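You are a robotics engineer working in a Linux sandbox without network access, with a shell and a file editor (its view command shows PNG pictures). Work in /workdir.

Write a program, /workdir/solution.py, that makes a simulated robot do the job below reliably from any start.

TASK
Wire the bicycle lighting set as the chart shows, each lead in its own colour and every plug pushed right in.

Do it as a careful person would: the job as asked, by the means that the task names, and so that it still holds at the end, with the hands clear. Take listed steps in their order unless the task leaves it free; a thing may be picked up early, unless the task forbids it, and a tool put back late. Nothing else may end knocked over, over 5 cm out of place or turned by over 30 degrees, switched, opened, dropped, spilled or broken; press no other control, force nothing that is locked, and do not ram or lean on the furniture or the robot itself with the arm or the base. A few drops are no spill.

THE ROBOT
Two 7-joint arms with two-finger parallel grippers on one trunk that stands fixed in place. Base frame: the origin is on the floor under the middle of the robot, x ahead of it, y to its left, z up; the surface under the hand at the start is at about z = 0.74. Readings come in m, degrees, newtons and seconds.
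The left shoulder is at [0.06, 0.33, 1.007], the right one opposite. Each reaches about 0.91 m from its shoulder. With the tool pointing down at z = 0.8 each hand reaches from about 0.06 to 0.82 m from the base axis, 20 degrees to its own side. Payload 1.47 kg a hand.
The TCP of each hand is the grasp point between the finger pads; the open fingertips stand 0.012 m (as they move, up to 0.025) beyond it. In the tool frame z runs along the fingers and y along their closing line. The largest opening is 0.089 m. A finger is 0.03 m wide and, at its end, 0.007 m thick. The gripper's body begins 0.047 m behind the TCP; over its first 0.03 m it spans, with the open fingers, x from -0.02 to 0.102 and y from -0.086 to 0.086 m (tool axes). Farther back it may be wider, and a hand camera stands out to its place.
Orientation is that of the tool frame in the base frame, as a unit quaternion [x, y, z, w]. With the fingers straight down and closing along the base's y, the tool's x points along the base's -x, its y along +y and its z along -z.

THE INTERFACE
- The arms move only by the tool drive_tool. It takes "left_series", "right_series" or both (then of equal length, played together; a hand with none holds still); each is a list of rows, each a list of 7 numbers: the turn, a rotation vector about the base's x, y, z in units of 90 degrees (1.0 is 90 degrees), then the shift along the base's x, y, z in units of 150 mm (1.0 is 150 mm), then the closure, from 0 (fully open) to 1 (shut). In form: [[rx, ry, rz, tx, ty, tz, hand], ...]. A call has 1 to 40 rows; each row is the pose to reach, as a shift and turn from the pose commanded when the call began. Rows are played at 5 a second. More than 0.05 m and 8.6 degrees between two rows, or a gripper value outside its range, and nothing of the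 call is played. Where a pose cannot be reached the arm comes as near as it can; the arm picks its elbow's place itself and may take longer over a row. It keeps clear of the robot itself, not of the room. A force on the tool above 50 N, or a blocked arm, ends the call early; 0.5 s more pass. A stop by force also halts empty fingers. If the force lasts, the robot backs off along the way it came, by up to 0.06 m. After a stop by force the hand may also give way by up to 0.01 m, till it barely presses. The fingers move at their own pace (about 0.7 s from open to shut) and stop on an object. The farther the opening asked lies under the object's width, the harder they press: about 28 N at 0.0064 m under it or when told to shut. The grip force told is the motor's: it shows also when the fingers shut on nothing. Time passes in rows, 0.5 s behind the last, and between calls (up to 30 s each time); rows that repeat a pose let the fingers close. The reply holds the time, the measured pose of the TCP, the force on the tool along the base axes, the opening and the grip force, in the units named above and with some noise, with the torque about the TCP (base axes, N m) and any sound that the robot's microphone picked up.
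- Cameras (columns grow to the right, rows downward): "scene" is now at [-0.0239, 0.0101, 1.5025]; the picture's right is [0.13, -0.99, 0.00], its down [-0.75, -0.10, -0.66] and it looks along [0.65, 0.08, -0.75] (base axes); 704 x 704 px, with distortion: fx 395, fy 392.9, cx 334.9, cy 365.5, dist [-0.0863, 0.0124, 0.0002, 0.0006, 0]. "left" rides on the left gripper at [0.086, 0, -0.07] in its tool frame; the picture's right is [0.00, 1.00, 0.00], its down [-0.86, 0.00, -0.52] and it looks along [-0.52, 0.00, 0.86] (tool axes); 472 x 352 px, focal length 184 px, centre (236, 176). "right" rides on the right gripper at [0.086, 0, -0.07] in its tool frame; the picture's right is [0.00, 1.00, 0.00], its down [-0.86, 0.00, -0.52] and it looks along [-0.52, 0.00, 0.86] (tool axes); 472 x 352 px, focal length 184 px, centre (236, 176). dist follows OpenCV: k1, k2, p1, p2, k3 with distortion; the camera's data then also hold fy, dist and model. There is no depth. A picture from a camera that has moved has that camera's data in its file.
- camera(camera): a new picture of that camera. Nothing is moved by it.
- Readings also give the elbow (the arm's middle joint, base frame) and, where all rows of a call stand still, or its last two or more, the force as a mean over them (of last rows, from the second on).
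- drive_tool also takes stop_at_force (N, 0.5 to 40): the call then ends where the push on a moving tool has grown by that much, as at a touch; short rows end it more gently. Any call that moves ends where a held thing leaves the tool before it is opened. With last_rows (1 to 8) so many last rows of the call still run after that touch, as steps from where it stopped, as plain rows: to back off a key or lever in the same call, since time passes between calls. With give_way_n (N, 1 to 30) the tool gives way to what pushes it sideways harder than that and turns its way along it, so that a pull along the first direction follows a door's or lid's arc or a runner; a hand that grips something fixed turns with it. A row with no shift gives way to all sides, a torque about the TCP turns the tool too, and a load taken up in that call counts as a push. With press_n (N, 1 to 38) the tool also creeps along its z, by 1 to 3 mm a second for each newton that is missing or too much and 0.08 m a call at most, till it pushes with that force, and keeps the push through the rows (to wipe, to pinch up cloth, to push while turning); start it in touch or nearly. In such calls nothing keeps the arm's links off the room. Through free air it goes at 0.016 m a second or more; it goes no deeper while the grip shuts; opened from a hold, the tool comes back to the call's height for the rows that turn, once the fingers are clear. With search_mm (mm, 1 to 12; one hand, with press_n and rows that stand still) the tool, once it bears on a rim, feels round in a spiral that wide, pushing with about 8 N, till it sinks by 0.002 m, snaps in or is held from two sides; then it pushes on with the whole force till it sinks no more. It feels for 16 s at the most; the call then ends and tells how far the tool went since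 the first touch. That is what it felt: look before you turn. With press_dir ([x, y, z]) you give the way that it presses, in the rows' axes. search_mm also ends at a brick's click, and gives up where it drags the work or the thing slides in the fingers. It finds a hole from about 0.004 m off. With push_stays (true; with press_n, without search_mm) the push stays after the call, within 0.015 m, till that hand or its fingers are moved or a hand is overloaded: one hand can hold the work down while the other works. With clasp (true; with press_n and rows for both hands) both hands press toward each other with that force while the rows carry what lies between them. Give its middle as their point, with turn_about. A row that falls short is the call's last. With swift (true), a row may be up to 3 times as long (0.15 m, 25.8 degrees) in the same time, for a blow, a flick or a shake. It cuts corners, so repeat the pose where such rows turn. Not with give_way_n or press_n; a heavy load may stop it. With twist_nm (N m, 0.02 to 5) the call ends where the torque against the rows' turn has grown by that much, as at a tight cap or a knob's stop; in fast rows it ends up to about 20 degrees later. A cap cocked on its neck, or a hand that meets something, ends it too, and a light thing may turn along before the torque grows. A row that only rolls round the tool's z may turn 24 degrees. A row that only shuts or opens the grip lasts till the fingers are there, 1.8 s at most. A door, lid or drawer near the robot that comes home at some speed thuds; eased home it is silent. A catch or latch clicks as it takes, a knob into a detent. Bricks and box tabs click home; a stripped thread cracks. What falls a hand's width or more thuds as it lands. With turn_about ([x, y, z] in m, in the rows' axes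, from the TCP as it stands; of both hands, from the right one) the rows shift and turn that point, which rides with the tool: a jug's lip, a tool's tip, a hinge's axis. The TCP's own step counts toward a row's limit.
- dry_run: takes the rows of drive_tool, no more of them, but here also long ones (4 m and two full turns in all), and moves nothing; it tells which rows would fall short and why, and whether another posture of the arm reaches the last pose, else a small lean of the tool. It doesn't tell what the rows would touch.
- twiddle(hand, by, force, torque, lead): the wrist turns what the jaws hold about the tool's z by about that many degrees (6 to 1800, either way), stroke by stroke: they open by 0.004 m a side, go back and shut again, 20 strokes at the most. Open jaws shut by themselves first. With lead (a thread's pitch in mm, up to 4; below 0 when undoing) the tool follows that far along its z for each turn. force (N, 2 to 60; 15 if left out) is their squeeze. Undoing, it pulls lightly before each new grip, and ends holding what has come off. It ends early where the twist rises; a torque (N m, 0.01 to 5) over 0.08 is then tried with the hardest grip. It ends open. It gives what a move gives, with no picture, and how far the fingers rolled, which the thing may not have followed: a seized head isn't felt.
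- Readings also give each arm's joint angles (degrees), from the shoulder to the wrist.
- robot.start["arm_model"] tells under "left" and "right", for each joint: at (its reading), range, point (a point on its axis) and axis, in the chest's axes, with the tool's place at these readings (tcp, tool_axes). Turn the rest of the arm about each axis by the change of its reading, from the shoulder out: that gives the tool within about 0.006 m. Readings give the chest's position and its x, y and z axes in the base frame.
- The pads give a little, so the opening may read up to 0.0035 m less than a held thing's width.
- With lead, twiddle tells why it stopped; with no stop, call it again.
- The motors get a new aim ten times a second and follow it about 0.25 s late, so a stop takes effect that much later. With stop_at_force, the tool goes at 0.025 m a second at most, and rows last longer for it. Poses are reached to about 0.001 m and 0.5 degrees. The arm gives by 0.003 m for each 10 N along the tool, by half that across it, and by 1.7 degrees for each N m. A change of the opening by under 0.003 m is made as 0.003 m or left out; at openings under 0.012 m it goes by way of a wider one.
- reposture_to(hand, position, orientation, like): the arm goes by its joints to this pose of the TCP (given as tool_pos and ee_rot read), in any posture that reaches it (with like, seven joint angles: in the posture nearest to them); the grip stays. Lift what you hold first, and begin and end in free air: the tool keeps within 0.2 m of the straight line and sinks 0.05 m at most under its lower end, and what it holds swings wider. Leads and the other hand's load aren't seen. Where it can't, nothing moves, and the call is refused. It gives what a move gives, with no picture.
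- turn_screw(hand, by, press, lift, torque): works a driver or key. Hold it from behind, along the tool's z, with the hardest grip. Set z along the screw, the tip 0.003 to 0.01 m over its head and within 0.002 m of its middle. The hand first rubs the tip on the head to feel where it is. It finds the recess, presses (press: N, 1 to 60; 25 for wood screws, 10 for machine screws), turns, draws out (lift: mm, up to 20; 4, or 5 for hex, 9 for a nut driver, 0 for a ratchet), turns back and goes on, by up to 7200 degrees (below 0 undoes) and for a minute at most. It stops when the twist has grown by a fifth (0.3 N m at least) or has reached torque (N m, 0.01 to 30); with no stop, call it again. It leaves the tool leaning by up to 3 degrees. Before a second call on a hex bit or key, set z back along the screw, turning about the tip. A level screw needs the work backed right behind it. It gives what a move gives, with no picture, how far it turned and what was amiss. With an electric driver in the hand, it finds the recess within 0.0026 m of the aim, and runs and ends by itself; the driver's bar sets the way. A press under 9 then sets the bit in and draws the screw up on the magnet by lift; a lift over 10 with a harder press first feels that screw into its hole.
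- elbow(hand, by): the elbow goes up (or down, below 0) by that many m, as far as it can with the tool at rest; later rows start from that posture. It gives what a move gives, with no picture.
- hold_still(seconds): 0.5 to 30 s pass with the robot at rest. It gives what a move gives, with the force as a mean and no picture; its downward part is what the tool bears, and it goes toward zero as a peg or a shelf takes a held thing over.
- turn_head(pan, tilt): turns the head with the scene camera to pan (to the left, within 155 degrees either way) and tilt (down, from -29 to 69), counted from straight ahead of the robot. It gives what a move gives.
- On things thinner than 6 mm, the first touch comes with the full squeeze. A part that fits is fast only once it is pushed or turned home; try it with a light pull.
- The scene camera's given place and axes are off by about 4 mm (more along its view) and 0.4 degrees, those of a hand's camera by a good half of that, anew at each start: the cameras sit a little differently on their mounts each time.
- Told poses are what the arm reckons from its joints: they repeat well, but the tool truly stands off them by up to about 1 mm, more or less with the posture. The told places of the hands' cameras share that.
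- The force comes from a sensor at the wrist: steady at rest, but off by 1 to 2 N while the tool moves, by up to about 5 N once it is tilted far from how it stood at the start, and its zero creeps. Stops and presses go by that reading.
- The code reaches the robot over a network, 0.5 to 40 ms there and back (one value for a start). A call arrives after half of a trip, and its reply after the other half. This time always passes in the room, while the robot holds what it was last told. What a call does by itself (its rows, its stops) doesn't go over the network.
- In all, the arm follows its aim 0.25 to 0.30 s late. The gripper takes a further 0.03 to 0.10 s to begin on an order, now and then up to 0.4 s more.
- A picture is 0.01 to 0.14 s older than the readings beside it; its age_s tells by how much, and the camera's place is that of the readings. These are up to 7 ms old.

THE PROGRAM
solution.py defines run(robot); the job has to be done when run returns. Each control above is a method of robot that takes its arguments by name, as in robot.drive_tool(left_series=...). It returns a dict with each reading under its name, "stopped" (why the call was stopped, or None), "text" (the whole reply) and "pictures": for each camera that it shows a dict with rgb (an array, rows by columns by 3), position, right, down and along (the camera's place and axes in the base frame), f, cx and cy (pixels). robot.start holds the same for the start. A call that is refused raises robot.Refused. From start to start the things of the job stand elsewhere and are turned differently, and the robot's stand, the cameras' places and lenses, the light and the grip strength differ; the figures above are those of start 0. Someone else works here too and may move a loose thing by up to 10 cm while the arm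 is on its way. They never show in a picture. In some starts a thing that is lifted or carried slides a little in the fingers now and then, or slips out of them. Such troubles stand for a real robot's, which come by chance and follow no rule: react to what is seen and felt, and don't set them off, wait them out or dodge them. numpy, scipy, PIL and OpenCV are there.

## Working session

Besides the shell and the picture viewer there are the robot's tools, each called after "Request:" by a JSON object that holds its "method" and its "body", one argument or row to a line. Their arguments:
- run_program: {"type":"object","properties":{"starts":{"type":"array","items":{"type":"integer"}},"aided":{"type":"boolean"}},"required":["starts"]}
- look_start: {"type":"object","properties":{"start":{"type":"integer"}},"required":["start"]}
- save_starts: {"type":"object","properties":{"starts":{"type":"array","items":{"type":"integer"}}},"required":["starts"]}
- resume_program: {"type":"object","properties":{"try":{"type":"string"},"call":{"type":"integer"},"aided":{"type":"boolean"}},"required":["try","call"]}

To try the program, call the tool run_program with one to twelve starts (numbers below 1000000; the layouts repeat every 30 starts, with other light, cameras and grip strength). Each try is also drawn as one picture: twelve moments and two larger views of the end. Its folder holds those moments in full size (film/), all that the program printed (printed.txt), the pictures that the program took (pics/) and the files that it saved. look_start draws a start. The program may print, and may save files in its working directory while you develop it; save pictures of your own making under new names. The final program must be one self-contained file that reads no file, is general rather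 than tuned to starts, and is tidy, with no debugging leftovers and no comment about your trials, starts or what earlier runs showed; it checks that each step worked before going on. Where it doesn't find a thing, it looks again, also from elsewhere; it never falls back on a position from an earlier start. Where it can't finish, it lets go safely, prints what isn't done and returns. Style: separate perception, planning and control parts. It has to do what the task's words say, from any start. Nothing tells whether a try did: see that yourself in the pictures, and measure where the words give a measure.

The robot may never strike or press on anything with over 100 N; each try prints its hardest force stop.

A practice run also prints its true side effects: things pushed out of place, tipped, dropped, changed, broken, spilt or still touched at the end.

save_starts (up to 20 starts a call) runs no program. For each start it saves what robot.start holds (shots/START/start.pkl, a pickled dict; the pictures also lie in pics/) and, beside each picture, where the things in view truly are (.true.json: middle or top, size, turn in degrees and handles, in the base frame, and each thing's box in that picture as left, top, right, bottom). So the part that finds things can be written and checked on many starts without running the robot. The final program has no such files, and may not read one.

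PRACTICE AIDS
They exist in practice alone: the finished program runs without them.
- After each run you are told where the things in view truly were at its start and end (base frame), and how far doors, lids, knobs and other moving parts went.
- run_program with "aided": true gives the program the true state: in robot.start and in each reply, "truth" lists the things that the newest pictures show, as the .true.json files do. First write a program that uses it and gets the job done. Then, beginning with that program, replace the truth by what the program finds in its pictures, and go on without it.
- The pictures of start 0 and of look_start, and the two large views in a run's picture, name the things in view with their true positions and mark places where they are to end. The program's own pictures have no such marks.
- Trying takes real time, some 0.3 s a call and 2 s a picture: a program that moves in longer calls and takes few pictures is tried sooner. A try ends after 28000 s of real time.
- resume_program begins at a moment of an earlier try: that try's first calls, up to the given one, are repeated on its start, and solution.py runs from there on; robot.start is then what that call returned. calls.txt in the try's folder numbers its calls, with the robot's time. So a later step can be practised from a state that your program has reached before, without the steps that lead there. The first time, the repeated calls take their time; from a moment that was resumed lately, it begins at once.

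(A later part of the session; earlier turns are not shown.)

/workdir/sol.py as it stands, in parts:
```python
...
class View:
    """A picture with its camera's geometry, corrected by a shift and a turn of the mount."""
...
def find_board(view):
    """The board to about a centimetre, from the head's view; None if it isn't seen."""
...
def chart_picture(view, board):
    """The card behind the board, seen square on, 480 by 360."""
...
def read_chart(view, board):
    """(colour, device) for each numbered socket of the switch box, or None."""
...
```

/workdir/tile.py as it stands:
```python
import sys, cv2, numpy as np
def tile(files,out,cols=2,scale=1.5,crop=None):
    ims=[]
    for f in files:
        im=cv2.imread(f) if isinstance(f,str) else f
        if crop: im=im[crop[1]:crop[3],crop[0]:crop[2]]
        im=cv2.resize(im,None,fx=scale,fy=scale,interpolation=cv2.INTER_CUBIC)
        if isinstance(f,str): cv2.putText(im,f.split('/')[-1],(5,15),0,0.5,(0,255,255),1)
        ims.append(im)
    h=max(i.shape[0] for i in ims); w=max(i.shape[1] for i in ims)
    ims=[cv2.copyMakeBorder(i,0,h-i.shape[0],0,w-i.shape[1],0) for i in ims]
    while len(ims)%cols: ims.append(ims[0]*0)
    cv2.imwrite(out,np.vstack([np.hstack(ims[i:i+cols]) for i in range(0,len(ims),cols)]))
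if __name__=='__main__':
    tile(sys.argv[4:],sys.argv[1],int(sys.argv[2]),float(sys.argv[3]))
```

```bash
cd /workdir && cat src/d_ctrl.py src/e_job.py
```

```text
# ============================================================================
# Control
# ============================================================================

FULL_OPENING = 0.089
PLUG_OPENING = 0.022
CORD_OPENING = 0.015


class Setback(Exception):
    """A step didn't work; the job goes on with a fresh look."""


class Blocked(Setback):
    """The fingers can't get at this place."""


class Arm:
    """One arm with its gripper and camera."""

    def __init__(self, robot, side):
        self.robot, self.side = robot, side
        self.kinematics = Kinematics(robot.start, side)
        self.reply = robot.start
        self.closure = 0.0
        self.heading = 0.0
        self.parked = False
        self.board = self.correction = None     # as this arm measures them

    def reading(self, name):
        return np.array(self.reply[f"{self.side}_{name}"])

    @property
    def pose(self):
        forward = -Rotation.from_quat(self.reading("ee_rot")).as_matrix()[:, 0]
        return Pose(*self.reading("tool_pos"), self.heading + wrap(bearing(forward) - self.heading),
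                    np.degrees(np.arcsin(forward[2])))

    @property
    def opening(self):
        return float(self.reading("grip_width"))

    @property
    def heard_snap(self):
        return "snap" in str(self.reply.get("heard"))

    def picture(self):
        return self.robot.camera(camera=self.side)["pictures"][self.side]

    def look(self):
        return TableView(self.picture(), self.board, self.correction)

    def look_from(self, pose):
        self.go(pose)
        return self.look()

    def drive(self, rows, **options):
        self.parked = False
        rows = [[*map(float, row), self.closure] for row in rows]
        self.reply = self.robot.drive_tool(**{f"{self.side}_series": rows}, **options)
        return not self.reply["stopped"]

    def rows(self, steps):
        """Rows that lead from the present pose through these poses."""
        turns = Rotation.from_matrix(tool_rotation(steps)) * Rotation.from_quat(self.reading("ee_rot")).inv()
        return np.c_[turns.as_rotvec(degrees=True) / 90, (steps[:, :3] - self.pose.position) / 0.15]

    def steps(self, path, stride, turn=7):
        steps, here = [], self.pose.numbers
        for there in (pose.numbers for pose in path):
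            way = there - here
            count = int(max(np.linalg.norm(way[:3]) / stride, np.linalg.norm(way[3:]) / turn)) + 1
            steps += list(here + np.outer(np.arange(1, count + 1) / count, way))
            here = there
        return np.array(steps)

    def follow(self, *path, stride=0.03, guard=None):
        """Go through these poses; with a guard, a push of so many newtons stops the hand."""
        steps = self.steps(path, stride)
        options = {"stop_at_force": guard} if guard else {}
        for part in np.array_split(steps, len(steps) // 24 + 1):
            rows = list(self.rows(part))
            done = self.drive(rows + [rows[-1]] * 2, **options)
            self.heading = part[-1, 3]
            if not done:
                return False
        return np.linalg.norm(self.pose.position - path[-1].position) < 0.004

    def go(self, *path, **options):
        if not self.follow(*path, **options):
            raise Setback(f"the {self.side} hand didn't get through ({self.reply['stopped']})")

    def settle(self, pose):
        """Take out what is left of the way to a pose that has nearly been reached."""
        if np.linalg.norm(self.pose.position - pose.position) > 0.0004:
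            self.follow(pose)

    def can_follow(self, *path):
        rows = [[*map(float, row), self.closure] for row in self.rows(self.steps(path, 0.09, 25)[:40])]
        return not any("short" in key for key in self.robot.dry_run(**{f"{self.side}_series": rows}))

    def set_opening(self, opening):
        self.closure = 1 - opening / FULL_OPENING
        self.drive(np.zeros((2, 6)))

    def press(self, direction, force, seconds, **options):
        self.drive(np.zeros((int(5 * seconds), 6)), press_n=force,
                   press_dir=[float(part) for part in direction], **options)

    def push_along(self, direction):
        return float(-self.reading("wrist_force") @ direction)

    def swing(self, pose, posture):
        """Through free air to a pose, into this posture."""
        self.parked = False
        self.reply = self.robot.reposture_to(
            hand=self.side, position=pose.position.tolist(), like=self.kinematics.joints(pose, posture).tolist(),
            orientation=Rotation.from_matrix(tool_rotation(pose.numbers)).as_quat().tolist())
        self.heading = pose.yaw
        if self.reply["stopped"]:
            raise Setback(f"the {self.side} arm was stopped ({self.reply['stopped']})")

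    def release(self):
        """Open the fingers and draw them straight up; open wider if they catch on something."""
        start = self.pose
        for opening in (PLUG_OPENING, 0.035, 0.05):
            self.set_opening(opening)
            if self.follow(start.shifted(up=0.02), start.shifted(up=0.06), stride=0.02, guard=4):
                return
            self.follow(start.shifted(up=0.003), guard=4)
        raise Setback(f"the {self.side} hand is caught")

    def rise(self):
        if self.pose.z < TRAVEL_Z - 0.01:
            low = replace(self.pose, z=max(self.pose.z, TABLE_Z + 0.12))
            self.follow(low, backed_off(self.board, replace(self.pose, z=TRAVEL_Z), margin=0.06))

    def park(self):
        """Stand beside the table's end, out of the head's view of it."""
        if not self.parked:
            self.rise()
            sign = SIDES[self.side]
            self.swing(Pose(0.44, 0.6 * sign, 0.96, 65 * sign, HAND_PITCH), Posture(self.side, 0, 40))
            self.parked = True

    def approach(self, pose, posture=None):
        """From wherever the hand is to a pose near the board, coming from above."""
        high = backed_off(self.board, replace(pose, z=max(pose.z, TRAVEL_Z)), margin=0.06)
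        if posture is None:
            strains = self.kinematics.strains(np.array([pose.numbers, high.numbers])).max(0)
            posture = [each for each in POSTURES if each.side == self.side][strains.argmin()]
        self.rise()
        self.swing(high, posture)
        self.go(pose)

    def visit(self, pose):
        """To a pose above the leads, directly if the arm is at work and can."""
        if self.parked or not self.can_follow(pose):
            self.approach(pose)
        else:
            self.go(pose)


class Job:
    """The whole task, step by step."""

    # Poses for measuring the sockets: along, depth, height, turn outward, pitch.
    SURVEY_POSES = ((0.26, -0.12, 0.10, 10, 30), (0.20, -0.09, 0.085, -10, 12),
                    (0.10, -0.09, 0.085, 50, 12), (0.05, -0.05, 0.085, 0, 12))
    MOST_MOVES = 70
    RIGHT_IN = 0.0015               # the largest gap that a seated plug seems to have

    def __init__(self, robot):
        self.robot = robot
        self.arms = {side: Arm(robot, side) for side in SIDES}
        self.board = self.head_correction = self.planner = self.layout = None
        self.chart = {}                 # colour: its two sockets
        self.seated = set()
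        self.missed = set()             # sockets that a plug has failed to go into
        self.tries = dict.fromkeys(COLOURS, 0)

    # ---- learning the set ----

    def head_picture(self):
        for arm in self.arms.values():
            arm.park()
        return self.robot.camera(camera="scene")["pictures"]["scene"]

    def read_set(self):
        for pan, tilt in ((0, 48), (0, 36), (15, 44), (-15, 44)):
            self.robot.turn_head(pan=pan, tilt=tilt)
            view = View(self.head_picture())
            rough = find_board(view)
            chart = rough and read_chart(view, rough)
            if chart:
                break
        else:
            raise Setback("the board and its chart couldn't be made out")
        labels = self.measure_sockets(rough)
        self.board = Board(*np.mean([(a.board.x, a.board.y, a.board.yaw) for a in self.arms.values()], 0))
        self.head_correction = np.r_[view.axes @ (self.board.x - rough.x, self.board.y - rough.y, 0), 0, 0, 0]
        for number, (socket, (colour, device)) in enumerate(zip(SWITCH_SOCKETS, chart), 1):
            self.chart[colour] = (socket, DEVICE_SOCKETS[labels.index(DEVICES[device])])
            print(f"chart: {number} - {colour} - {device}")
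        self.planner = Planner({side: arm.kinematics for side, arm in self.arms.items()}, self.board, self.chart)

    def measure_sockets(self, rough):
        """Each arm measures its half of the board; returns the devices' labels from left to right."""
        for nearer in (0, 0.015, -0.02):
            inks = []
            for arm, sockets in zip(self.arms.values(), (DEVICE_SOCKETS[:3], DEVICE_SOCKETS[3:])):
                sign, arm.board, pictures = SIDES[arm.side], rough, []
                for along, depth, height, turn, pitch in self.SURVEY_POSES:
                    pose = rough.pose(depth + nearer, sign * (along - nearer), height, sign * turn, pitch)
                    arm.visit(backed_off(rough, pose, margin=0.025))
                    pictures.append(arm.picture())
                arm.park()
                measured = calibrate(pictures, rough)
                if measured is None:
                    break
                arm.board, arm.correction = measured
                inks += [label_ink(View(pictures[0], arm.correction), arm.board, s) for s in sockets]
            else:
                labels = read_words(inks, list(DEVICES.values()))
                if labels:
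                    return labels
        raise Setback("the sockets and their labels couldn't be made out")

    # ---- looking at the leads ----

    def open_sockets(self, colour):
        return [socket for socket in self.chart[colour] if socket not in self.seated]

    def find_leads(self, view, colours):
        leads = [find_lead(view, self.board, colour, [s for s in self.chart[colour] if s in self.seated])
                 for colour in colours]
        return {lead.colour: lead for lead in leads if lead}

    def survey(self):
        """How the leads lie.  If the head sees none that is unfinished, the hands look as well."""
        scene = TableView(self.head_picture(), self.board, self.head_correction)
        leads = self.find_leads(scene, self.chart)
        for side, along in itertools.product(SIDES, (0.4, 0.12)):
            if not any(lead.loose for lead in leads.values()):
                arm = self.arms[side]
                arm.approach(self.board.pose(-0.16, along * SIDES[side], 0.26))
                leads.update(self.find_leads(arm.look(), set(self.chart) - set(leads)))
                arm.park()
        return Layout(scene, self.board, leads)

    def next_move(self):
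        """A lead that has taken many tries waits until the others have had theirs."""
        self.layout = self.survey()
        colours = sorted(self.planner.order(self.layout), key=lambda colour: self.tries[colour] // 7)
        return next(filter(None, (self.planner.moves(self.layout, colour) for colour in colours)), None)

    def close_in(self, move, hand, opening):
        """Bring the move's arm over a thing; returns it, and the view from above."""
        arm = self.arms[move.posture.side]
        arm.set_opening(opening)
        arm.approach(lookouts(arm.board, hand)[0], move.posture)
        return arm, arm.look()

    # ---- lifting a lead out and laying it down ----

    def shift(self, move):
        arm, view = self.close_in(move, move.place, CORD_OPENING)
        if not arm.can_follow(*lookouts(arm.board, move.place)[1:], replace(move.place, z=TOUCH_Z), *move.path):
            raise Setback(f"the {arm.side} arm can't carry the {move.colour} lead that way")
        views = [view] + [arm.look_from(pose) for pose in lookouts(arm.board, move.place)[1:]]
        cord = measure_cord(views, move.colour, move.place)
        if cord is None:
            raise Setback(f"the {move.colour} cord isn't where it was seen")
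        over_table = arm.board.local(cord.position)[0] > -TABLE_FRONT - 0.025
        tips = max(cord.z - 0.008, TABLE_Z - 0.001 if over_table else 0,
                   highest_beside(views, move.colour, cord, 0.007) + 0.001)
        if tips > cord.z - 0.0015:
            raise Blocked(f"something lies close to the {move.colour} cord")
        hand = replace(cord, z=tips + FINGER_LENGTH)
        arm.go(hand.shifted(up=0.05), hand.shifted(up=0.02))
        arm.follow(hand, stride=0.004, guard=3)
        arm.set_opening(0)
        if not 0.0012 < arm.opening < 0.006:
            raise Setback(f"the fingers didn't shut on the {move.colour} cord alone")
        arm.go(*move.path, guard=4)
        arm.release()

    # ---- wiring a plug ----

    def wire(self, move):
        arm, grip = self.pick(move)
        seat = arm.board.seat(move.socket)
        ready = grip.hand(seat.shifted(ahead=PLUG_HALF[0] - PLUG_TIP - 0.004, up=0.0005))
        try:
            self.carry(arm, ready.shifted(ahead=-0.008))
            arm.look()
            arm.follow(ready)
            arm.settle(ready)
            if not self.push_home(arm, grip.hand(seat), feel=move.socket in self.missed):
                self.missed.add(move.socket)
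                arm.follow(arm.pose.shifted(ahead=-0.015), stride=0.004, guard=8)
                raise Setback(f"the {move.colour} plug didn't go in")
        except Setback:
            if arm.opening > 0.008:
                hand = grip.hand(self.planner.resting_place(self.layout, move))
                self.carry(arm, hand.shifted(up=0.015))
                arm.follow(hand.shifted(up=0.001), stride=0.003, guard=4)
                arm.release()
            raise
        arm.release()
        if not self.check_seat(arm, move.colour, move.socket):
            raise Setback(f"the {move.colour} plug didn't stay in")
        print(f"{move.colour} plug is in")

    def pick(self, move):
        """Measure a plug from close by and grip it; returns the arm and the grip."""
        colour = move.colour
        arm, view = self.close_in(move, grasp_pose(move.place), PLUG_OPENING)
        found = [plug for score, plug in find_plugs(view, arm.board, colour) if score > 0.35]
        rough = min(found, key=move.place.distance, default=None)
        rough = rough and facing(view, colour, rough)
        if not rough or rough.distance(move.place) > 0.025 or abs(wrap(rough.yaw - move.place.yaw)) > 30:
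            raise Setback(f"the {colour} plug isn't where it was seen")
        hand = grasp_pose(replace(rough, yaw=move.place.yaw + wrap(rough.yaw - move.place.yaw)))
        goal = grasp_pose(arm.board.seat(move.socket)).shifted(ahead=0.004)
        if not arm.can_follow(*lookouts(arm.board, hand)[1:], hand, *carry_path(arm.board, hand, goal)):
            raise Setback(f"the {arm.side} arm can't take the {colour} plug to its socket")

        views = [view] + [arm.look_from(pose) for pose in lookouts(arm.board, hand)[1:]]
        plug = measure_plug(views, colour, rough)
        plug = replace(plug, yaw=hand.yaw + wrap(plug.yaw - hand.yaw))
        if min(plug_score(view, colour, plug) for view in views) < 0.25:
            raise Setback(f"the {colour} plug has moved")
        floor = highest_beside(views, colour, plug.shifted(ahead=-GRIP_BACK), 0.011)
        if floor > plug.z - 0.0012 or abs(plug.pitch) > 20:
            raise Blocked(f"something lies in the way of the {colour} plug")
        hand = grasp_pose(plug, floor)
        arm.go(hand.shifted(up=0.05), hand.shifted(up=0.025))
        arm.go(hand, stride=0.005, guard=5)
        arm.set_opening(0)
        if not 0.011 < arm.opening < 0.0145:
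            raise Setback(f"the fingers didn't shut on the {colour} plug alone")
        return arm, Grip.between(arm.pose, plug)

    def carry(self, arm, goal):
        arm.go(*carry_path(arm.board, arm.pose, goal), guard=5)
        if arm.opening < 0.008:
            raise Setback("the plug slipped out of the fingers")

    def push_home(self, arm, home, feel=False):
        """Push until the plug snaps in, then take the load off; returns whether it went in."""
        inward = heading_axes(home.yaw, 0)[0]
        idle = arm.push_along(inward)

        def short():
            return (home.position - arm.pose.position) @ inward

        arm.press(inward, 10, 1.6, **({"search_mm": 6} if feel else {}))
        snapped = arm.heard_snap
        for force, needed in ((20, 0.011), (32, 0.0085), (38, 0.007)):
            if not snapped and -0.004 < short() < needed:
                arm.press(inward, force, 2)
                snapped = arm.heard_snap
        for _ in range(5):
            load = arm.push_along(inward) - idle
            if load < 2.5:
                break
            arm.drive([np.r_[0, 0, 0, -inward * load * 0.0003 / 0.15]] * 3)
        return snapped

    # ---- checking ----

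    def gap(self, arm, colour, seat):
        """How far a plug stands out from its seat, as the hand above it sees; None if it is gone."""
        gap = seating_gap(arm.look(), colour, seat)
        for left in (0.02, -0.02):
            if gap is None or gap > self.RIGHT_IN:
                arm.visit(grasp_pose(seat).shifted(ahead=-0.02, left=left, up=0.055))
                gap = seating_gap(arm.look(), colour, seat)
        return gap

    def check_seat(self, arm, colour, socket):
        """Whether a plug is right in; one that stands out a little is gripped and pushed again."""
        seat = arm.board.seat(socket)
        gap = self.gap(arm, colour, seat)
        for _ in range(2):
            if gap is None or gap <= self.RIGHT_IN:
                break
            hand = grasp_pose(seat.shifted(ahead=-gap))
            arm.visit(hand.shifted(up=0.05))
            arm.set_opening(PLUG_OPENING)
            if arm.follow(hand, stride=0.005, guard=5):
                arm.set_opening(0)
                self.push_home(arm, grasp_pose(seat))
            arm.release()
            gap = self.gap(arm, colour, seat)
        right_in = gap is not None and gap <= self.RIGHT_IN
        (self.seated.add if right_in else self.seated.discard)(socket)
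        return right_in

    def inspect(self):
        """Look at every plug once more; those that aren't in count as open again."""
        colours = {socket: colour for colour, sockets in self.chart.items() for socket in sockets}
        for arm in self.arms.values():
            for socket in sorted(colours):
                if SOCKET_ALONG[socket] * SIDES[arm.side] > 0:
                    arm.visit(grasp_pose(arm.board.seat(socket)).shifted(ahead=-0.01, up=0.06))
                    self.check_seat(arm, colours[socket], socket)
            arm.park()

    # ---- the whole ----

    def let_go(self):
        """Put down whatever a hand holds, and take the fingers out from among the leads."""
        for arm in self.arms.values():
            if arm.closure == 1 and arm.opening > 0.001 and arm.pose.z > TOUCH_Z + 0.015:
                clear = backed_off(arm.board, arm.pose, margin=0.04)
                arm.follow(clear, replace(clear, z=TOUCH_Z + 0.008), guard=4)
            if arm.closure == 1 or arm.pose.z < TOUCH_Z + 0.04:
                arm.release()

    def work(self):
        self.read_set()
        for _ in range(self.MOST_MOVES):
            if len(self.seated) == len(SOCKET_ALONG):
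                self.inspect()
                if len(self.seated) == len(SOCKET_ALONG):
                    return
            move = self.next_move()
            if move is None:
                raise Setback("no loose lead can be seen or reached")
            self.tries[move.colour] += 1
            try:
                (self.wire if isinstance(move, Wiring) else self.shift)(move)
                self.planner.note_success(move)
            except (Setback, self.robot.Refused) as setback:
                print(f"trying again: {setback}")
                self.planner.note_failure(move, isinstance(setback, Blocked))
                self.let_go()


def run(robot):
    job = Job(robot)
    try:
        job.work()
    except (Setback, robot.Refused) as setback:
        print(f"stopped: {setback}")
        job.let_go()
    undone = [colour for colour in job.chart if job.open_sockets(colour)]
    print("all leads are in" if job.chart and not undone else f"not done: {', '.join(undone) or 'all leads'}")
```

```bash
cd /workdir && cat dev.py dev_trace.py devio.py show.py t8.py exp.py build.sh; ls runs/010_start5 runs/010_start5/pics
```

```text
"""Dev wrapper: logs calls and perception results of sol.py to dbg.txt / log.pkl"""
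import sys,pickle,time,traceback,builtins,importlib.util,shutil,os,re
import numpy as np
def fmt(x):
    n=type(x).__name__
    if n=='Pose': return f'({x.x*1000:.1f},{x.y*1000:.1f},{x.z*1000:.1f} y{x.yaw:.1f} p{x.pitch:.1f})'
    if n=='Grip': return f'Grip({x.ahead*1000:.1f},{x.up*1000:.1f},p{x.pitch:.1f})'
    if n=='Posture': return f'{x.side}{x.wrist}/{x.swivel}'
    if n=='Shift': return f'Shift({x.colour} {fmt(x.posture)} {fmt(x.place)} top {fmt(x.path[5])} end {fmt(x.path[-1])})'
    if n=='Board': return f'Board({x.x*1000:.1f},{x.y*1000:.1f},{x.yaw:.2f})'
    if n=='Lead': return f'{x.colour}[{fmt(x.ends)} {x.sockets} {"".join("H" if h else "-" for h in x.hidden)} n{len(x.cord)}]'
    if n=='Arm': return x.side
    if n in('View','TableView'): return f'V{getattr(x,"idx","")}'
    if isinstance(x,(float,np.floating)): return f'{x:.4g}'
    if isinstance(x,np.ndarray): return np.array2string(x,precision=4,suppress_small=True,max_line_width=300) if x.size<10 else f'arr{x.shape}'
    if isinstance(x,dict): return 'pic' if 'rgb' in x else '{'+', '.join(f'{k}:{fmt(v)}' for k,v in x.items())+'}'
    if isinstance(x,(list,tuple)): return '['+', '.join(fmt(v) for v in x[:6])+']'
    if n in('Job','Planner','Layout'): return ''
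    if hasattr(x,'__dataclass_fields__'): return n+'('+', '.join((v.colour if type(v).__name__=='Lead' else fmt(v)) for v in (getattr(x,k) for k in x.__dataclass_fields__))+')'
    return str(x)
class Proxy:
    def __init__(s,robot,out): s.r=robot; s.out=out; s.start=robot.start; s.Refused=robot.Refused; s.n=0; s.pics=[]; s.last=robot.start; s.truth=None
    def __getattr__(s,name):
        f=getattr(s.r,name)
        def call(**kw):
            s.n+=1
            try: r=f(**kw)
            except s.Refused as e: s.out(f'  #{s.n} {name} REFUSED {e}'); raise
            if name=='camera':
                c=kw['camera']; p=r['pictures'][c]; p['idx']=s.n; s.truth=r.get('truth') or []
                s.pics.append((s.n,c,{k:v for k,v in p.items() if k!='rgb'},{k:v for k,v in s.last.items() if k not in('pictures','text','truth','arm_model')},s.truth))
                s.out(f'  #{s.n} cam {c}')
            elif name=='dry_run': s.out(f'  #{s.n} dry',[(k,str(v)[:200]) for k,v in r.items() if 'short' in k])
            else:
                s.last=r; side=kw.get('hand') or ('left' if 'left_series' in kw else 'right')
                opts={k[:5]:(np.round(v).astype(int).tolist() if k=='like' else v) for k,v in kw.items() if k in('stop_at_force','press_n','search_mm','like')}
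                s.out(f'  #{s.n} t{r["t"]:.0f} {name[:5]} {side[0]} {opts or ""} p',(np.array(r[side+'_tool_pos'])*1000).round(1).tolist(),'F',r[side+'_wrist_force'],'w',round(r[side+'_grip_width']*1000,1),'J',np.round(r[side+'_joint angles']).astype(int)[[0,1,2,3,6]].tolist(),r.get('heard') or '',r['stopped'] or '')
            return r
        return call
def restore(sol,P,run,n):
    """Job as it was in try `run` at call n"""
    d='/workdir/runs/'+run.replace('_','_start'); L=pickle.load(open(d+'/log.pkl','rb')); num=int(run.split('_')[1].split('-')[0])
    st=L.get('start') or pickle.load(open(f'/workdir/shots/{num}/start.pkl','rb'))
    P.start=dict(P.start,**{k:st[k] for k in('arm_model','chest axes','chest position')}); P.n=n
    J=sol.Job(P)
    for k,a in J.arms.items(): a.board=sol.Board(*L['cal'][k][0]); a.correction=L['cal'][k][1]; a.closure=1-a.opening/.089
    J.board=sol.Board(*L['cal']['scene'][0]); J.head_correction=L['cal']['scene'][1]
    J.chart=dict(red=(3,0),white=(4,2),green=(5,1),blue=(6,10),yellow=(7,9),orange=(8,11))
    if 'seated' in L: J.seated=set(max((k,v) for k,v in L['seated'] if k<=n)[1])
    else:
        txt=open(d+'/dbg.txt').read(); txt=txt[:txt.index(f'#{n} ')]
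        for l in txt.split('\n'):
            m=re.match(r'plug_in \[, \w+, \w+, (\d+)',l)
            if m: cur=int(m.group(1))
            if 'plug is in' in l: J.seated.add(cur)
    return J
def run(robot,hook=None,main=None):
    shutil.copy('/workdir/sol.py','sol_used.py')
    spec=importlib.util.spec_from_file_location('sol','sol_used.py'); sol=importlib.util.module_from_spec(spec); sys.modules['sol']=sol; spec.loader.exec_module(sol)
    f=open('dbg.txt','w'); out=lambda *a:print(*a,file=f,flush=True)
    P=Proxy(robot,out); recs=[]; said=[]; seated=[(0,())]; job=[]
    def pr(*a): out('>>>',*a); said.append(f'#{P.n} '+' '.join(map(str,a)))
    sol.print=pr
    def trace(owner,name,before=False,extra=None):
        if owner is None or not hasattr(owner,name): return
        fn=getattr(owner,name)
        def w(*a,**k):
            if job: seated.append((P.n,tuple(job[0].seated)))
            if before: out(f'{name}',fmt(list(a)))
            r=fn(*a,**k)
            if not before: out(f'{name}',fmt(list(a)),'->',fmt(r),extra(a,r) if extra else '')
            return r
        setattr(owner,name,w)
    def tr(colour,p):
        T=[t for t in P.truth or [] if t['name']==colour+' plug']
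        if not T or p is None: return ''
        t=min(T,key=lambda t:np.linalg.norm(t['centre']-p.position)); return f'TRUTH err {((p.position-t["centre"])@p.axes.T*1000).round(1)} yaw {t["yaw"]+90} tilt {t["tilt"]} z {t["centre"][2]}'
    vi=sol.View.__init__
    def vinit(s,p,*a): vi(s,p,*a); s.idx=p.get('idx')
    sol.View.__init__=vinit
    exec(open('/workdir/dev_trace.py').read(),dict(trace=trace,sol=sol,tr=tr,out=out,fmt=fmt,P=P,recs=recs,np=np))
    ji=sol.Job.__init__
    def jinit(s,r): ji(s,r); job.append(s)
    sol.Job.__init__=jinit
    if hook: hook(sol,P,out)
    t=time.time()
    try: main(sol,P,out) if main else sol.run(P)
    except Exception: out(traceback.format_exc()); print(traceback.format_exc()[-600:])
    J=job[0]; cal={k:(tuple(vars(a.board).values()) if a.board else None,a.correction) for k,a in J.arms.items()}
    cal['scene']=(tuple(vars(J.board).values()) if J.board else None,J.head_correction)
    pickle.dump(dict(pics=P.pics,cal=cal,grips=recs,seated=seated,start={k:P.start[k] for k in('arm_model','chest axes','chest position')}),open('log.pkl','wb'))
    again=[s for s in said if 'again' in s]; print(len(again),'setbacks;',[s[:60] for s in again[-3:]],said[-1:],'calls',P.n,'real',round(time.time()-t),'sim',P.last['t'])
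for n in('calibrate','seating_gap','measure_cord','highest_beside'): trace(sol,n)
trace(sol,'measure_plug',extra=lambda a,r:tr(a[1],r))
trace(sol.Planner,'order'); trace(sol.Planner,'resting_place')
trace(sol.Job,'survey',extra=lambda a,r:' '.join(fmt(l) for l in r.leads.values() if l.loose))
for n in('wire','shift','inspect','let_go'): trace(sol.Job,n,True)
trace(sol.Job,'pick')
trace(sol.Job,'push_home',extra=lambda a,r:'short %s'%(((a[2].position-a[1].pose.position)*1000).round(1)))
import glob,pickle,re,cv2,numpy as np
def files(r):
    r=r if 'start' in r else r.replace('_','_start')
    allp=[f for f in sorted(glob.glob(f'runs/{r}/pics/*.png'),key=lambda f:int(f.split('/')[-1].split('_')[0])) if not f.split('/')[-1].startswith('000_')]
    ns=[int(m) for m in re.findall(r'#(\d+) cam ',open(f'runs/{r}/dbg.txt').read())]
    return dict(sorted(zip(ns[::-1],allp[::-1])))
class Run:
    def __init__(s,r):
        s.f=files(r); s.dir='runs/'+(r if 'start' in r else r.replace('_','_start')); s.L=pickle.load(open(s.dir+'/log.pkl','rb')); s.P={p[0]:p for p in s.L['pics']}
    def view(s,n):
        import sol
        _,c,p,r,T=s.P[n]; b,cor=s.L['cal'][c]; v=sol.TableView(dict(p,rgb=cv2.imread(s.f[n])[...,::-1].copy()),sol.Board(*b),cor); v.board=sol.Board(*b); v.truth=T; v.read=r; v.side=c; v.n=n
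        return v
import sys,cv2
from tile import tile
from devio import files
a=sys.argv[1:]; o={'-c':'4','-s':'1','-x':''}
for k in o:
    if k in a: i=a.index(k); o[k]=a[i+1]; del a[i:i+2]
ims=[]
for x in a:
    r,cs=x.split(':'); F=files(r)
    for c in cs.split(','):
        lo,hi=(c.split('-')*2)[:2]
        for n,f in F.items():
            if int(lo)<=n<=int(hi) and ('-' not in c or 'scene' not in f):
                im=cv2.imread(f)
                if 'scene' in f: im=cv2.resize(im[270:550,120:580],(472,352),interpolation=cv2.INTER_CUBIC)
                if o['-x']: x0,y0,x1,y1=[int(v) for v in o['-x'].split(',')]; im=im[y0:y1,x0:x1]
                im=cv2.resize(im,None,fx=float(o['-s']),fy=float(o['-s']),interpolation=cv2.INTER_CUBIC)
                cv2.putText(im,f'{r}:{n}',(3,13),0,0.45,(0,255,255),1); ims.append(im)
tile(ims,'v/a.png',int(o['-c']),1); print(len(ims))
import sys,time,pickle
from t5 import *
import dev
def draw(v,leads,res=.0019):
    a,d=np.meshgrid(np.arange(.6,-.6,-res),np.arange(.04,-.44,-res)); im=cv2.convertScaleAbs(v.sample(v.rgb,v.board.point(d,a,0.002))[...,::-1].copy(),alpha=110/v.table_colour.mean())
    def px(p): l=v.board.local(p); return (int(round((.6-l[1])/res)),int(round((.04-l[0])/res)))
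    for L in leads.values():
        if L.loose:
            for p in L.cord[::3]: cv2.circle(im,px(v.on_level(p,CORD_Z)),1,(0,0,0),-1)
        for e in L.loose: cv2.circle(im,px(L.ends[e].position+.03*L.ends[e].axes[0]),2,(255,0,255) if L.hidden[e] else BGR[L.colour],-1)
    return im,px
def draw_move(im,px,m,lead,B):
    c=BGR[m.colour]; cv2.circle(im,px(m.place.position),8,c,1); cv2.putText(im,f'{m.posture.side[0]}{m.posture.wrist}',np.add(px(m.place.position),(8,4)),0,.4,(255,255,255),1)
    if hasattr(m,'socket'): cv2.line(im,px(m.place.position),px(B.seat(m.socket).position),c,1)
    else:
        step=np.linalg.norm(lead.cord-m.place.position,axis=1).argmin(); sh=resting_lead(step,lead.turning); t=bearing(lead.cord[step+2]-lead.cord[step-2]); e=m.path[-1]
        P=e.position+sh@heading_axes(t+e.yaw-m.place.yaw,0)
        if len(lead.loose)==1: P=P[step+1:]
        cv2.polylines(im,[np.int32([px(p) for p in P])],False,c,1); cv2.circle(im,px(e.position),3,c,1)
        for p in ([P[0],P[-1]] if len(lead.loose)==2 else [P[-1]]): cv2.circle(im,px(p),4,c,-1)
def kin(R,r):
    st=R.L.get('start') or pickle.load(open(f'shots/{r.split("_")[1]}/start.pkl','rb')); return {s:Kinematics(st,s) for s in SIDES}
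def seats(R,n): return set(max((k,v) for k,v in R.L['seated'] if k<=n)[1]) if 'seated' in R.L else seated_at(R,n)
if __name__=='__main__':
    ims=[]
    for x in sys.argv[1:]:
        r,ns=x.split(':'); R=Run(r); t=time.time(); K=kin(R,r); tk=time.time()-t
        for n in map(int,ns.split(',')):
            v=R.view(n); S=seats(R,n); B=v.board; P=Planner(K,B,WIR); t=time.time()
            leads={c:find_lead(v,B,c,[s for s in WIR[c] if s in S]) for c in COLOURS}; leads={c:l for c,l in leads.items() if l}
            Ly=Layout(v,B,leads); t1=time.time(); order=P.order(Ly); t2=time.time(); im,px=draw(v,leads); ms=[]
            for c in order[:3]:
                m=P.moves(Ly,c); ms.append(m and type(m).__name__[0])
                if m: draw_move(im,px,m,leads[c],B)
            cv2.putText(im,f'{r}:{n} '+' '.join(c[0] for c in order),(3,245),0,.5,(0,255,255),1)
            print(r,n,order,ms,'t',round(tk,1),round(t1-t,1),round(t2-t1,1),round(time.time()-t2,1)); ims.append(im)
    tile(ims,'v/a.png',3,1)
import dev,numpy as np
from dataclasses import replace
def main(sol,P,out):
    J=dev.restore(sol,P,'008_3',199); B=J.board; Pose=sol.Pose
    def survey():
        v=sol.TableView(J.head_picture(),B,J.head_correction)
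        L={c:sol.find_lead(v,B,c,[s for s in J.wiring[c] if s in J.seated]) for c in J.wiring}
        for l in L.values(): out(dev.fmt(l),[ (B.local(e.position)[:2].round(3).tolist(),round(e.yaw)) for e in l.ends])
        return L
    def relay(side,lead,i,depth,along,heading,yaws,drag=0.03):
        arm=J.arms[side]; c=lead.cord; t=c[i+2]-c[i-2]; yaw=np.degrees(np.arctan2(t[1],t[0]))
        yaw=min((yaw,sol.wrap(yaw+180)),key=lambda y:abs(sol.wrap(y-yaws[0])))
        rough=Pose(*c[i],yaw); hand=replace(rough,z=.74+.0252+.001)
        strand=max(((len(c)-1-i) if e else i)*.006 for e in lead.loose)+.05
        arm.set_opening(.018); looks=sol.lookouts(arm.board,hand)
        arm.approach(looks[0]); views=[arm.look()]
        for p in looks[1:]: arm.go(p); views.append(arm.look())
        m=sol.measure_cord(views,lead.colour,rough); sol.cords_around(views,lead.colour,m,.006)
        hand=replace(m,z=m.z-.002+.0252)
        arm.go(hand.shifted(up=.05),hand.shifted(up=.012)); arm.follow(hand.shifted(up=.0005),stride=.004,guard=4); arm.look()
        arm.set_opening(0); arm.look()
        top=hand.shifted(up=strand+.02)
        for k in(.2,.5,1): arm.follow(hand.shifted(up=k*(strand+.02)),stride=.01,guard=4); P.camera(camera='scene')
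        arm.look()
        goal=B.pose(depth,along,0,heading); over=Pose(goal.x,goal.y,top.z,yaws[1])
        out('can',arm.can_follow(over)); arm.follow(over,stride=.015); P.camera(camera='scene')
        def at(back,h): p=goal.shifted(ahead=-back); return Pose(p.x,p.y,.74+.0252+h,yaws[1])
        arm.follow(at(0,strand-.005),at(.3*strand,.85*strand),at(.6*strand,.6*strand),stride=.012); P.camera(camera='scene')
        arm.follow(at(.85*strand,.3*strand),at(strand-.01,.02),at(strand-.025+drag,.004),stride=.012); P.camera(camera='scene')
        arm.set_opening(.02); arm.follow(arm.pose.shifted(up=.06),stride=.01,guard=4); arm.look()
    L=survey()
    relay('right',L['green'],len(L['green'].cord)//2,-.27,.0,80,(-90,-10))
    L=survey()
    o=L['orange']; relay('right',o,len(o.cord)-24,-.2,-.42,-30,(-90,-120))
    L=survey()
def run(robot): dev.run(robot,main=main)
cd /workdir; cat src/*.py > sol.py
runs/010_start5:
__pycache__
calls.txt
dbg.txt
film
film.png
log.pkl
pics
printed.txt
sol_used.py
solution.py

runs/010_start5/pics:
000_left.json
000_left.png
000_right.json
000_right.png
000_scene.json
000_scene.png
005_scene.json
005_scene.png
007_scene.json
007_scene.png
009_scene.json
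009_scene.png
011_scene.json
011_scene.png
```

View /workdir/runs/010_start5/pics/005_scene.png

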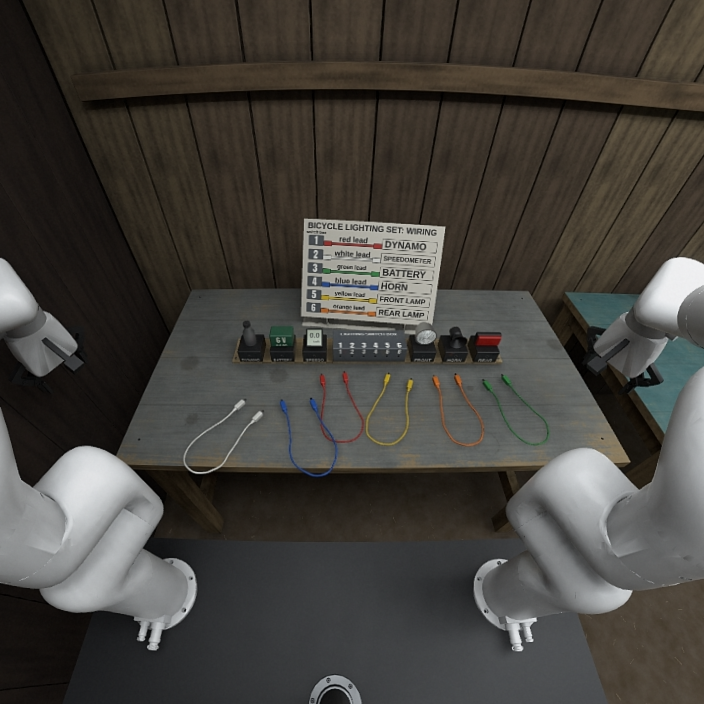

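```bash
cd /workdir && cat > t9.py <<'E'
import sys,json,cv2,numpy as np,glob
from sol import *
import sol
for f in sorted(glob.glob(sys.argv[1]+'/pics/*scene.png'))[:6]:
    p=json.load(open(f[:-4]+'.json')); p['rgb']=cv2.imread(f)[...,::-1].copy()
    v=View(p); b=find_board(v); print(f,b)
    if b:
        c=chart_picture(v,b)
        if c is not None: cv2.imwrite('v/c_'+f[-13:-10]+'.png',c[...,::-1])
        oa=sol.assign
        def a(s,m):
            r=oa(s,m)
            if r is None: print(np.round(s,2))
            return r
        sol.assign=a; print(read_chart(v,b)); sol.assign=oa
E
python t9.py runs/010_start5; ls shots | tr '\n' ' '
```

```text
runs/010_start5/pics/000_scene.png Board(x=np.float64(0.6640000000000001), y=np.float64(-0.10199999999999981), yaw=np.float64(-0.3))
[[0.   0.   0.   0.   0.07 0.93]
 [0.5  0.15 0.04 0.01 0.01 0.49]
 [0.   0.   0.   0.01 0.16 0.83]
 [0.01 0.01 0.02 0.72 0.02 0.27]
 [0.   0.   0.   0.   0.04 0.96]
 [0.01 0.01 0.01 0.03 0.99 0.  ]]
[[ 0.02  0.02  0.09  0.12  0.02 -0.15]
 [ 0.12  0.16 -0.01  0.09 -0.02  0.05]
 [-0.05  0.15  0.07  0.01 -0.06 -0.16]
 [ 0.08  0.19  0.04  0.23  0.18 -0.25]
 [ 0.04  0.01  0.13  0.12  0.19 -0.08]
 [-0.09  0.16 -0.1   0.05 -0.02 -0.01]]
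None
runs/010_start5/pics/005_scene.png Board(x=np.float64(0.6640000000000001), y=np.float64(-0.10399999999999981), yaw=np.float64(-0.3))
[[ 0.89 -0.13  0.03  0.02 -0.1   0.05]
 [ 0.04 -0.12  0.52  0.05  0.11  0.03]
 [-0.02  0.4  -0.25  0.11  0.01 -0.12]
 [ 0.03  0.15  0.01  0.03  0.01  0.15]
 [-0.09 -0.28  0.01  0.21  0.19 -0.27]
 [-0.13 -0.16  0.13 -0.01 -0.    0.04]]
None
runs/010_start5/pics/007_scene.png Board(x=np.float64(0.6620000000000001), y=np.float64(-0.10399999999999981), yaw=np.float64(-0.3))
[[ 0.84 -0.1   0.   -0.02 -0.12  0.1 ]
 [ 0.01 -0.17  0.42 -0.01  0.14  0.01]
 [ 0.02 -0.07 -0.06 -0.07  0.01  0.06]
 [-0.01 -0.17 -0.01  0.27  0.04 -0.1 ]
 [ 0.02  0.07 -0.17  0.27  0.14 -0.11]
 [ 0.03  0.23  0.07  0.02 -0.03  0.12]]
None
runs/010_start5/pics/009_scene.png Board(x=np.float64(0.6640000000000001), y=np.float64(-0.10399999999999981), yaw=np.float64(-0.3))
[[ 0.86 -0.13  0.04  0.02 -0.09  0.05]
 [ 0.05 -0.23  0.46  0.07  0.1  -0.08]
 [-0.01  0.46 -0.2   0.02 -0.02 -0.02]
 [ 0.08  0.11  0.04  0.03  0.03  0.12]
 [-0.01  0.08 -0.23  0.6   0.13 -0.21]
 [-0.08 -0.18  0.17  0.06  0.1   0.06]]
None
runs/010_start5/pics/011_scene.png Board(x=np.float64(0.6640000000000001), y=np.float64(-0.09999999999999981), yaw=np.float64(-0.3))
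[[ 0.89 -0.13  0.02 -0.02 -0.1   0.09]
 [ 0.   -0.19  0.32  0.04  0.1  -0.07]
 [-0.01  0.08 -0.15  0.06  0.17 -0.18]
 [-0.05  0.03 -0.06 -0.01 -0.1   0.08]
 [-0.04  0.06 -0.18  0.21  0.25 -0.17]
 [-0.18 -0.14  0.14 -0.06  0.03  0.13]]
None
0 1 10 11 12 13 14 15 16 17 18 19 2 20 21 22 23 24 25 26 27 28 29 3 4 5 6 7 8 9 
```

```bash
cd /workdir && python -c "
import cv2,glob
from tile import tile
tile([cv2.imread(f) for f in sorted(glob.glob('v/c_0*.png'))],'v/a.png',3,1)"; cat t_chart.py; ls shots/5 shots/5/pics
```

```text
import pickle,sys,numpy as np,cv2
from t_board import *
from t_cal import bpt,calib,corrected
def chart(v,b):
    a,h=np.meshgrid(np.arange(.36,-.36,-.002),np.arange(.46,.07,-.002))
    X=bpt(b,0.09,a,h); im=v.sample(v.rgb,X); g=im.min(2)
    _,m=cv2.threshold(cv2.GaussianBlur(g,(0,0),1),0,255,cv2.THRESH_OTSU+cv2.THRESH_BINARY)
    lvl=np.percentile(g[m>0],70); m=(g>0.72*lvl).astype('u1')
    cs,_=cv2.findContours(m,cv2.RETR_EXTERNAL,cv2.CHAIN_APPROX_NONE); c=max(cs,key=cv2.contourArea)
    f=np.zeros_like(m); cv2.drawContours(f,[c],-1,1,-1); f=cv2.morphologyEx(cv2.morphologyEx(f,cv2.MORPH_CLOSE,np.ones((3,3))),cv2.MORPH_OPEN,np.ones((15,15)))
    ys,xs=np.nonzero(f); q=np.float32([(xs[i],ys[i]) for i in(np.argmin(xs+ys),np.argmax(xs-ys),np.argmax(xs+ys),np.argmin(xs-ys))])
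    H=cv2.getPerspectiveTransform(np.float32([(0,0),(480,0),(480,360),(0,360)]),q)
    g2=cv2.perspectiveTransform(np.stack(np.meshgrid(np.arange(480),np.arange(360)),-1).astype('f4'),H)
    return v.sample(v.rgb,bpt(b,0.09,.36-.002*g2[...,0],.46-.002*g2[...,1])),im
if __name__=='__main__':
    out=[];lab=[]
    for run in sys.argv[1:]:
        L=pickle.load(open(run+'/log.pkl','rb')); v=View(L[0][1]); b,_=find(v)
        c,im=chart(v,b); out.append(c); row=[]
        for side,ks in(('left',(0,1,2)),('right',(9,10,11))):
            pics=[p for c,p,r,t in L if c==side]; x,_,_=calib(pics[:4],b); hv=corrected(pics[0],x[3:])
            for k in ks:
                a,h=np.meshgrid(np.arange(.03,-.03,-.00025),np.arange(.032,.012,-.00025)); row.append(hv.sample(hv.rgb,bpt(x,0,SOCKET_ALONG[k]+a,h)))
        lab.append(np.hstack(row))
    cv2.imwrite('v/a.png',np.vstack([np.hstack(out)]+lab)[...,::-1])
shots/5:
pics
start.pkl

shots/5/pics:
000_left.json
000_left.png
000_left.true.json
000_right.json
000_right.png
000_right.true.json
000_scene.json
000_scene.png
000_scene.true.json
```

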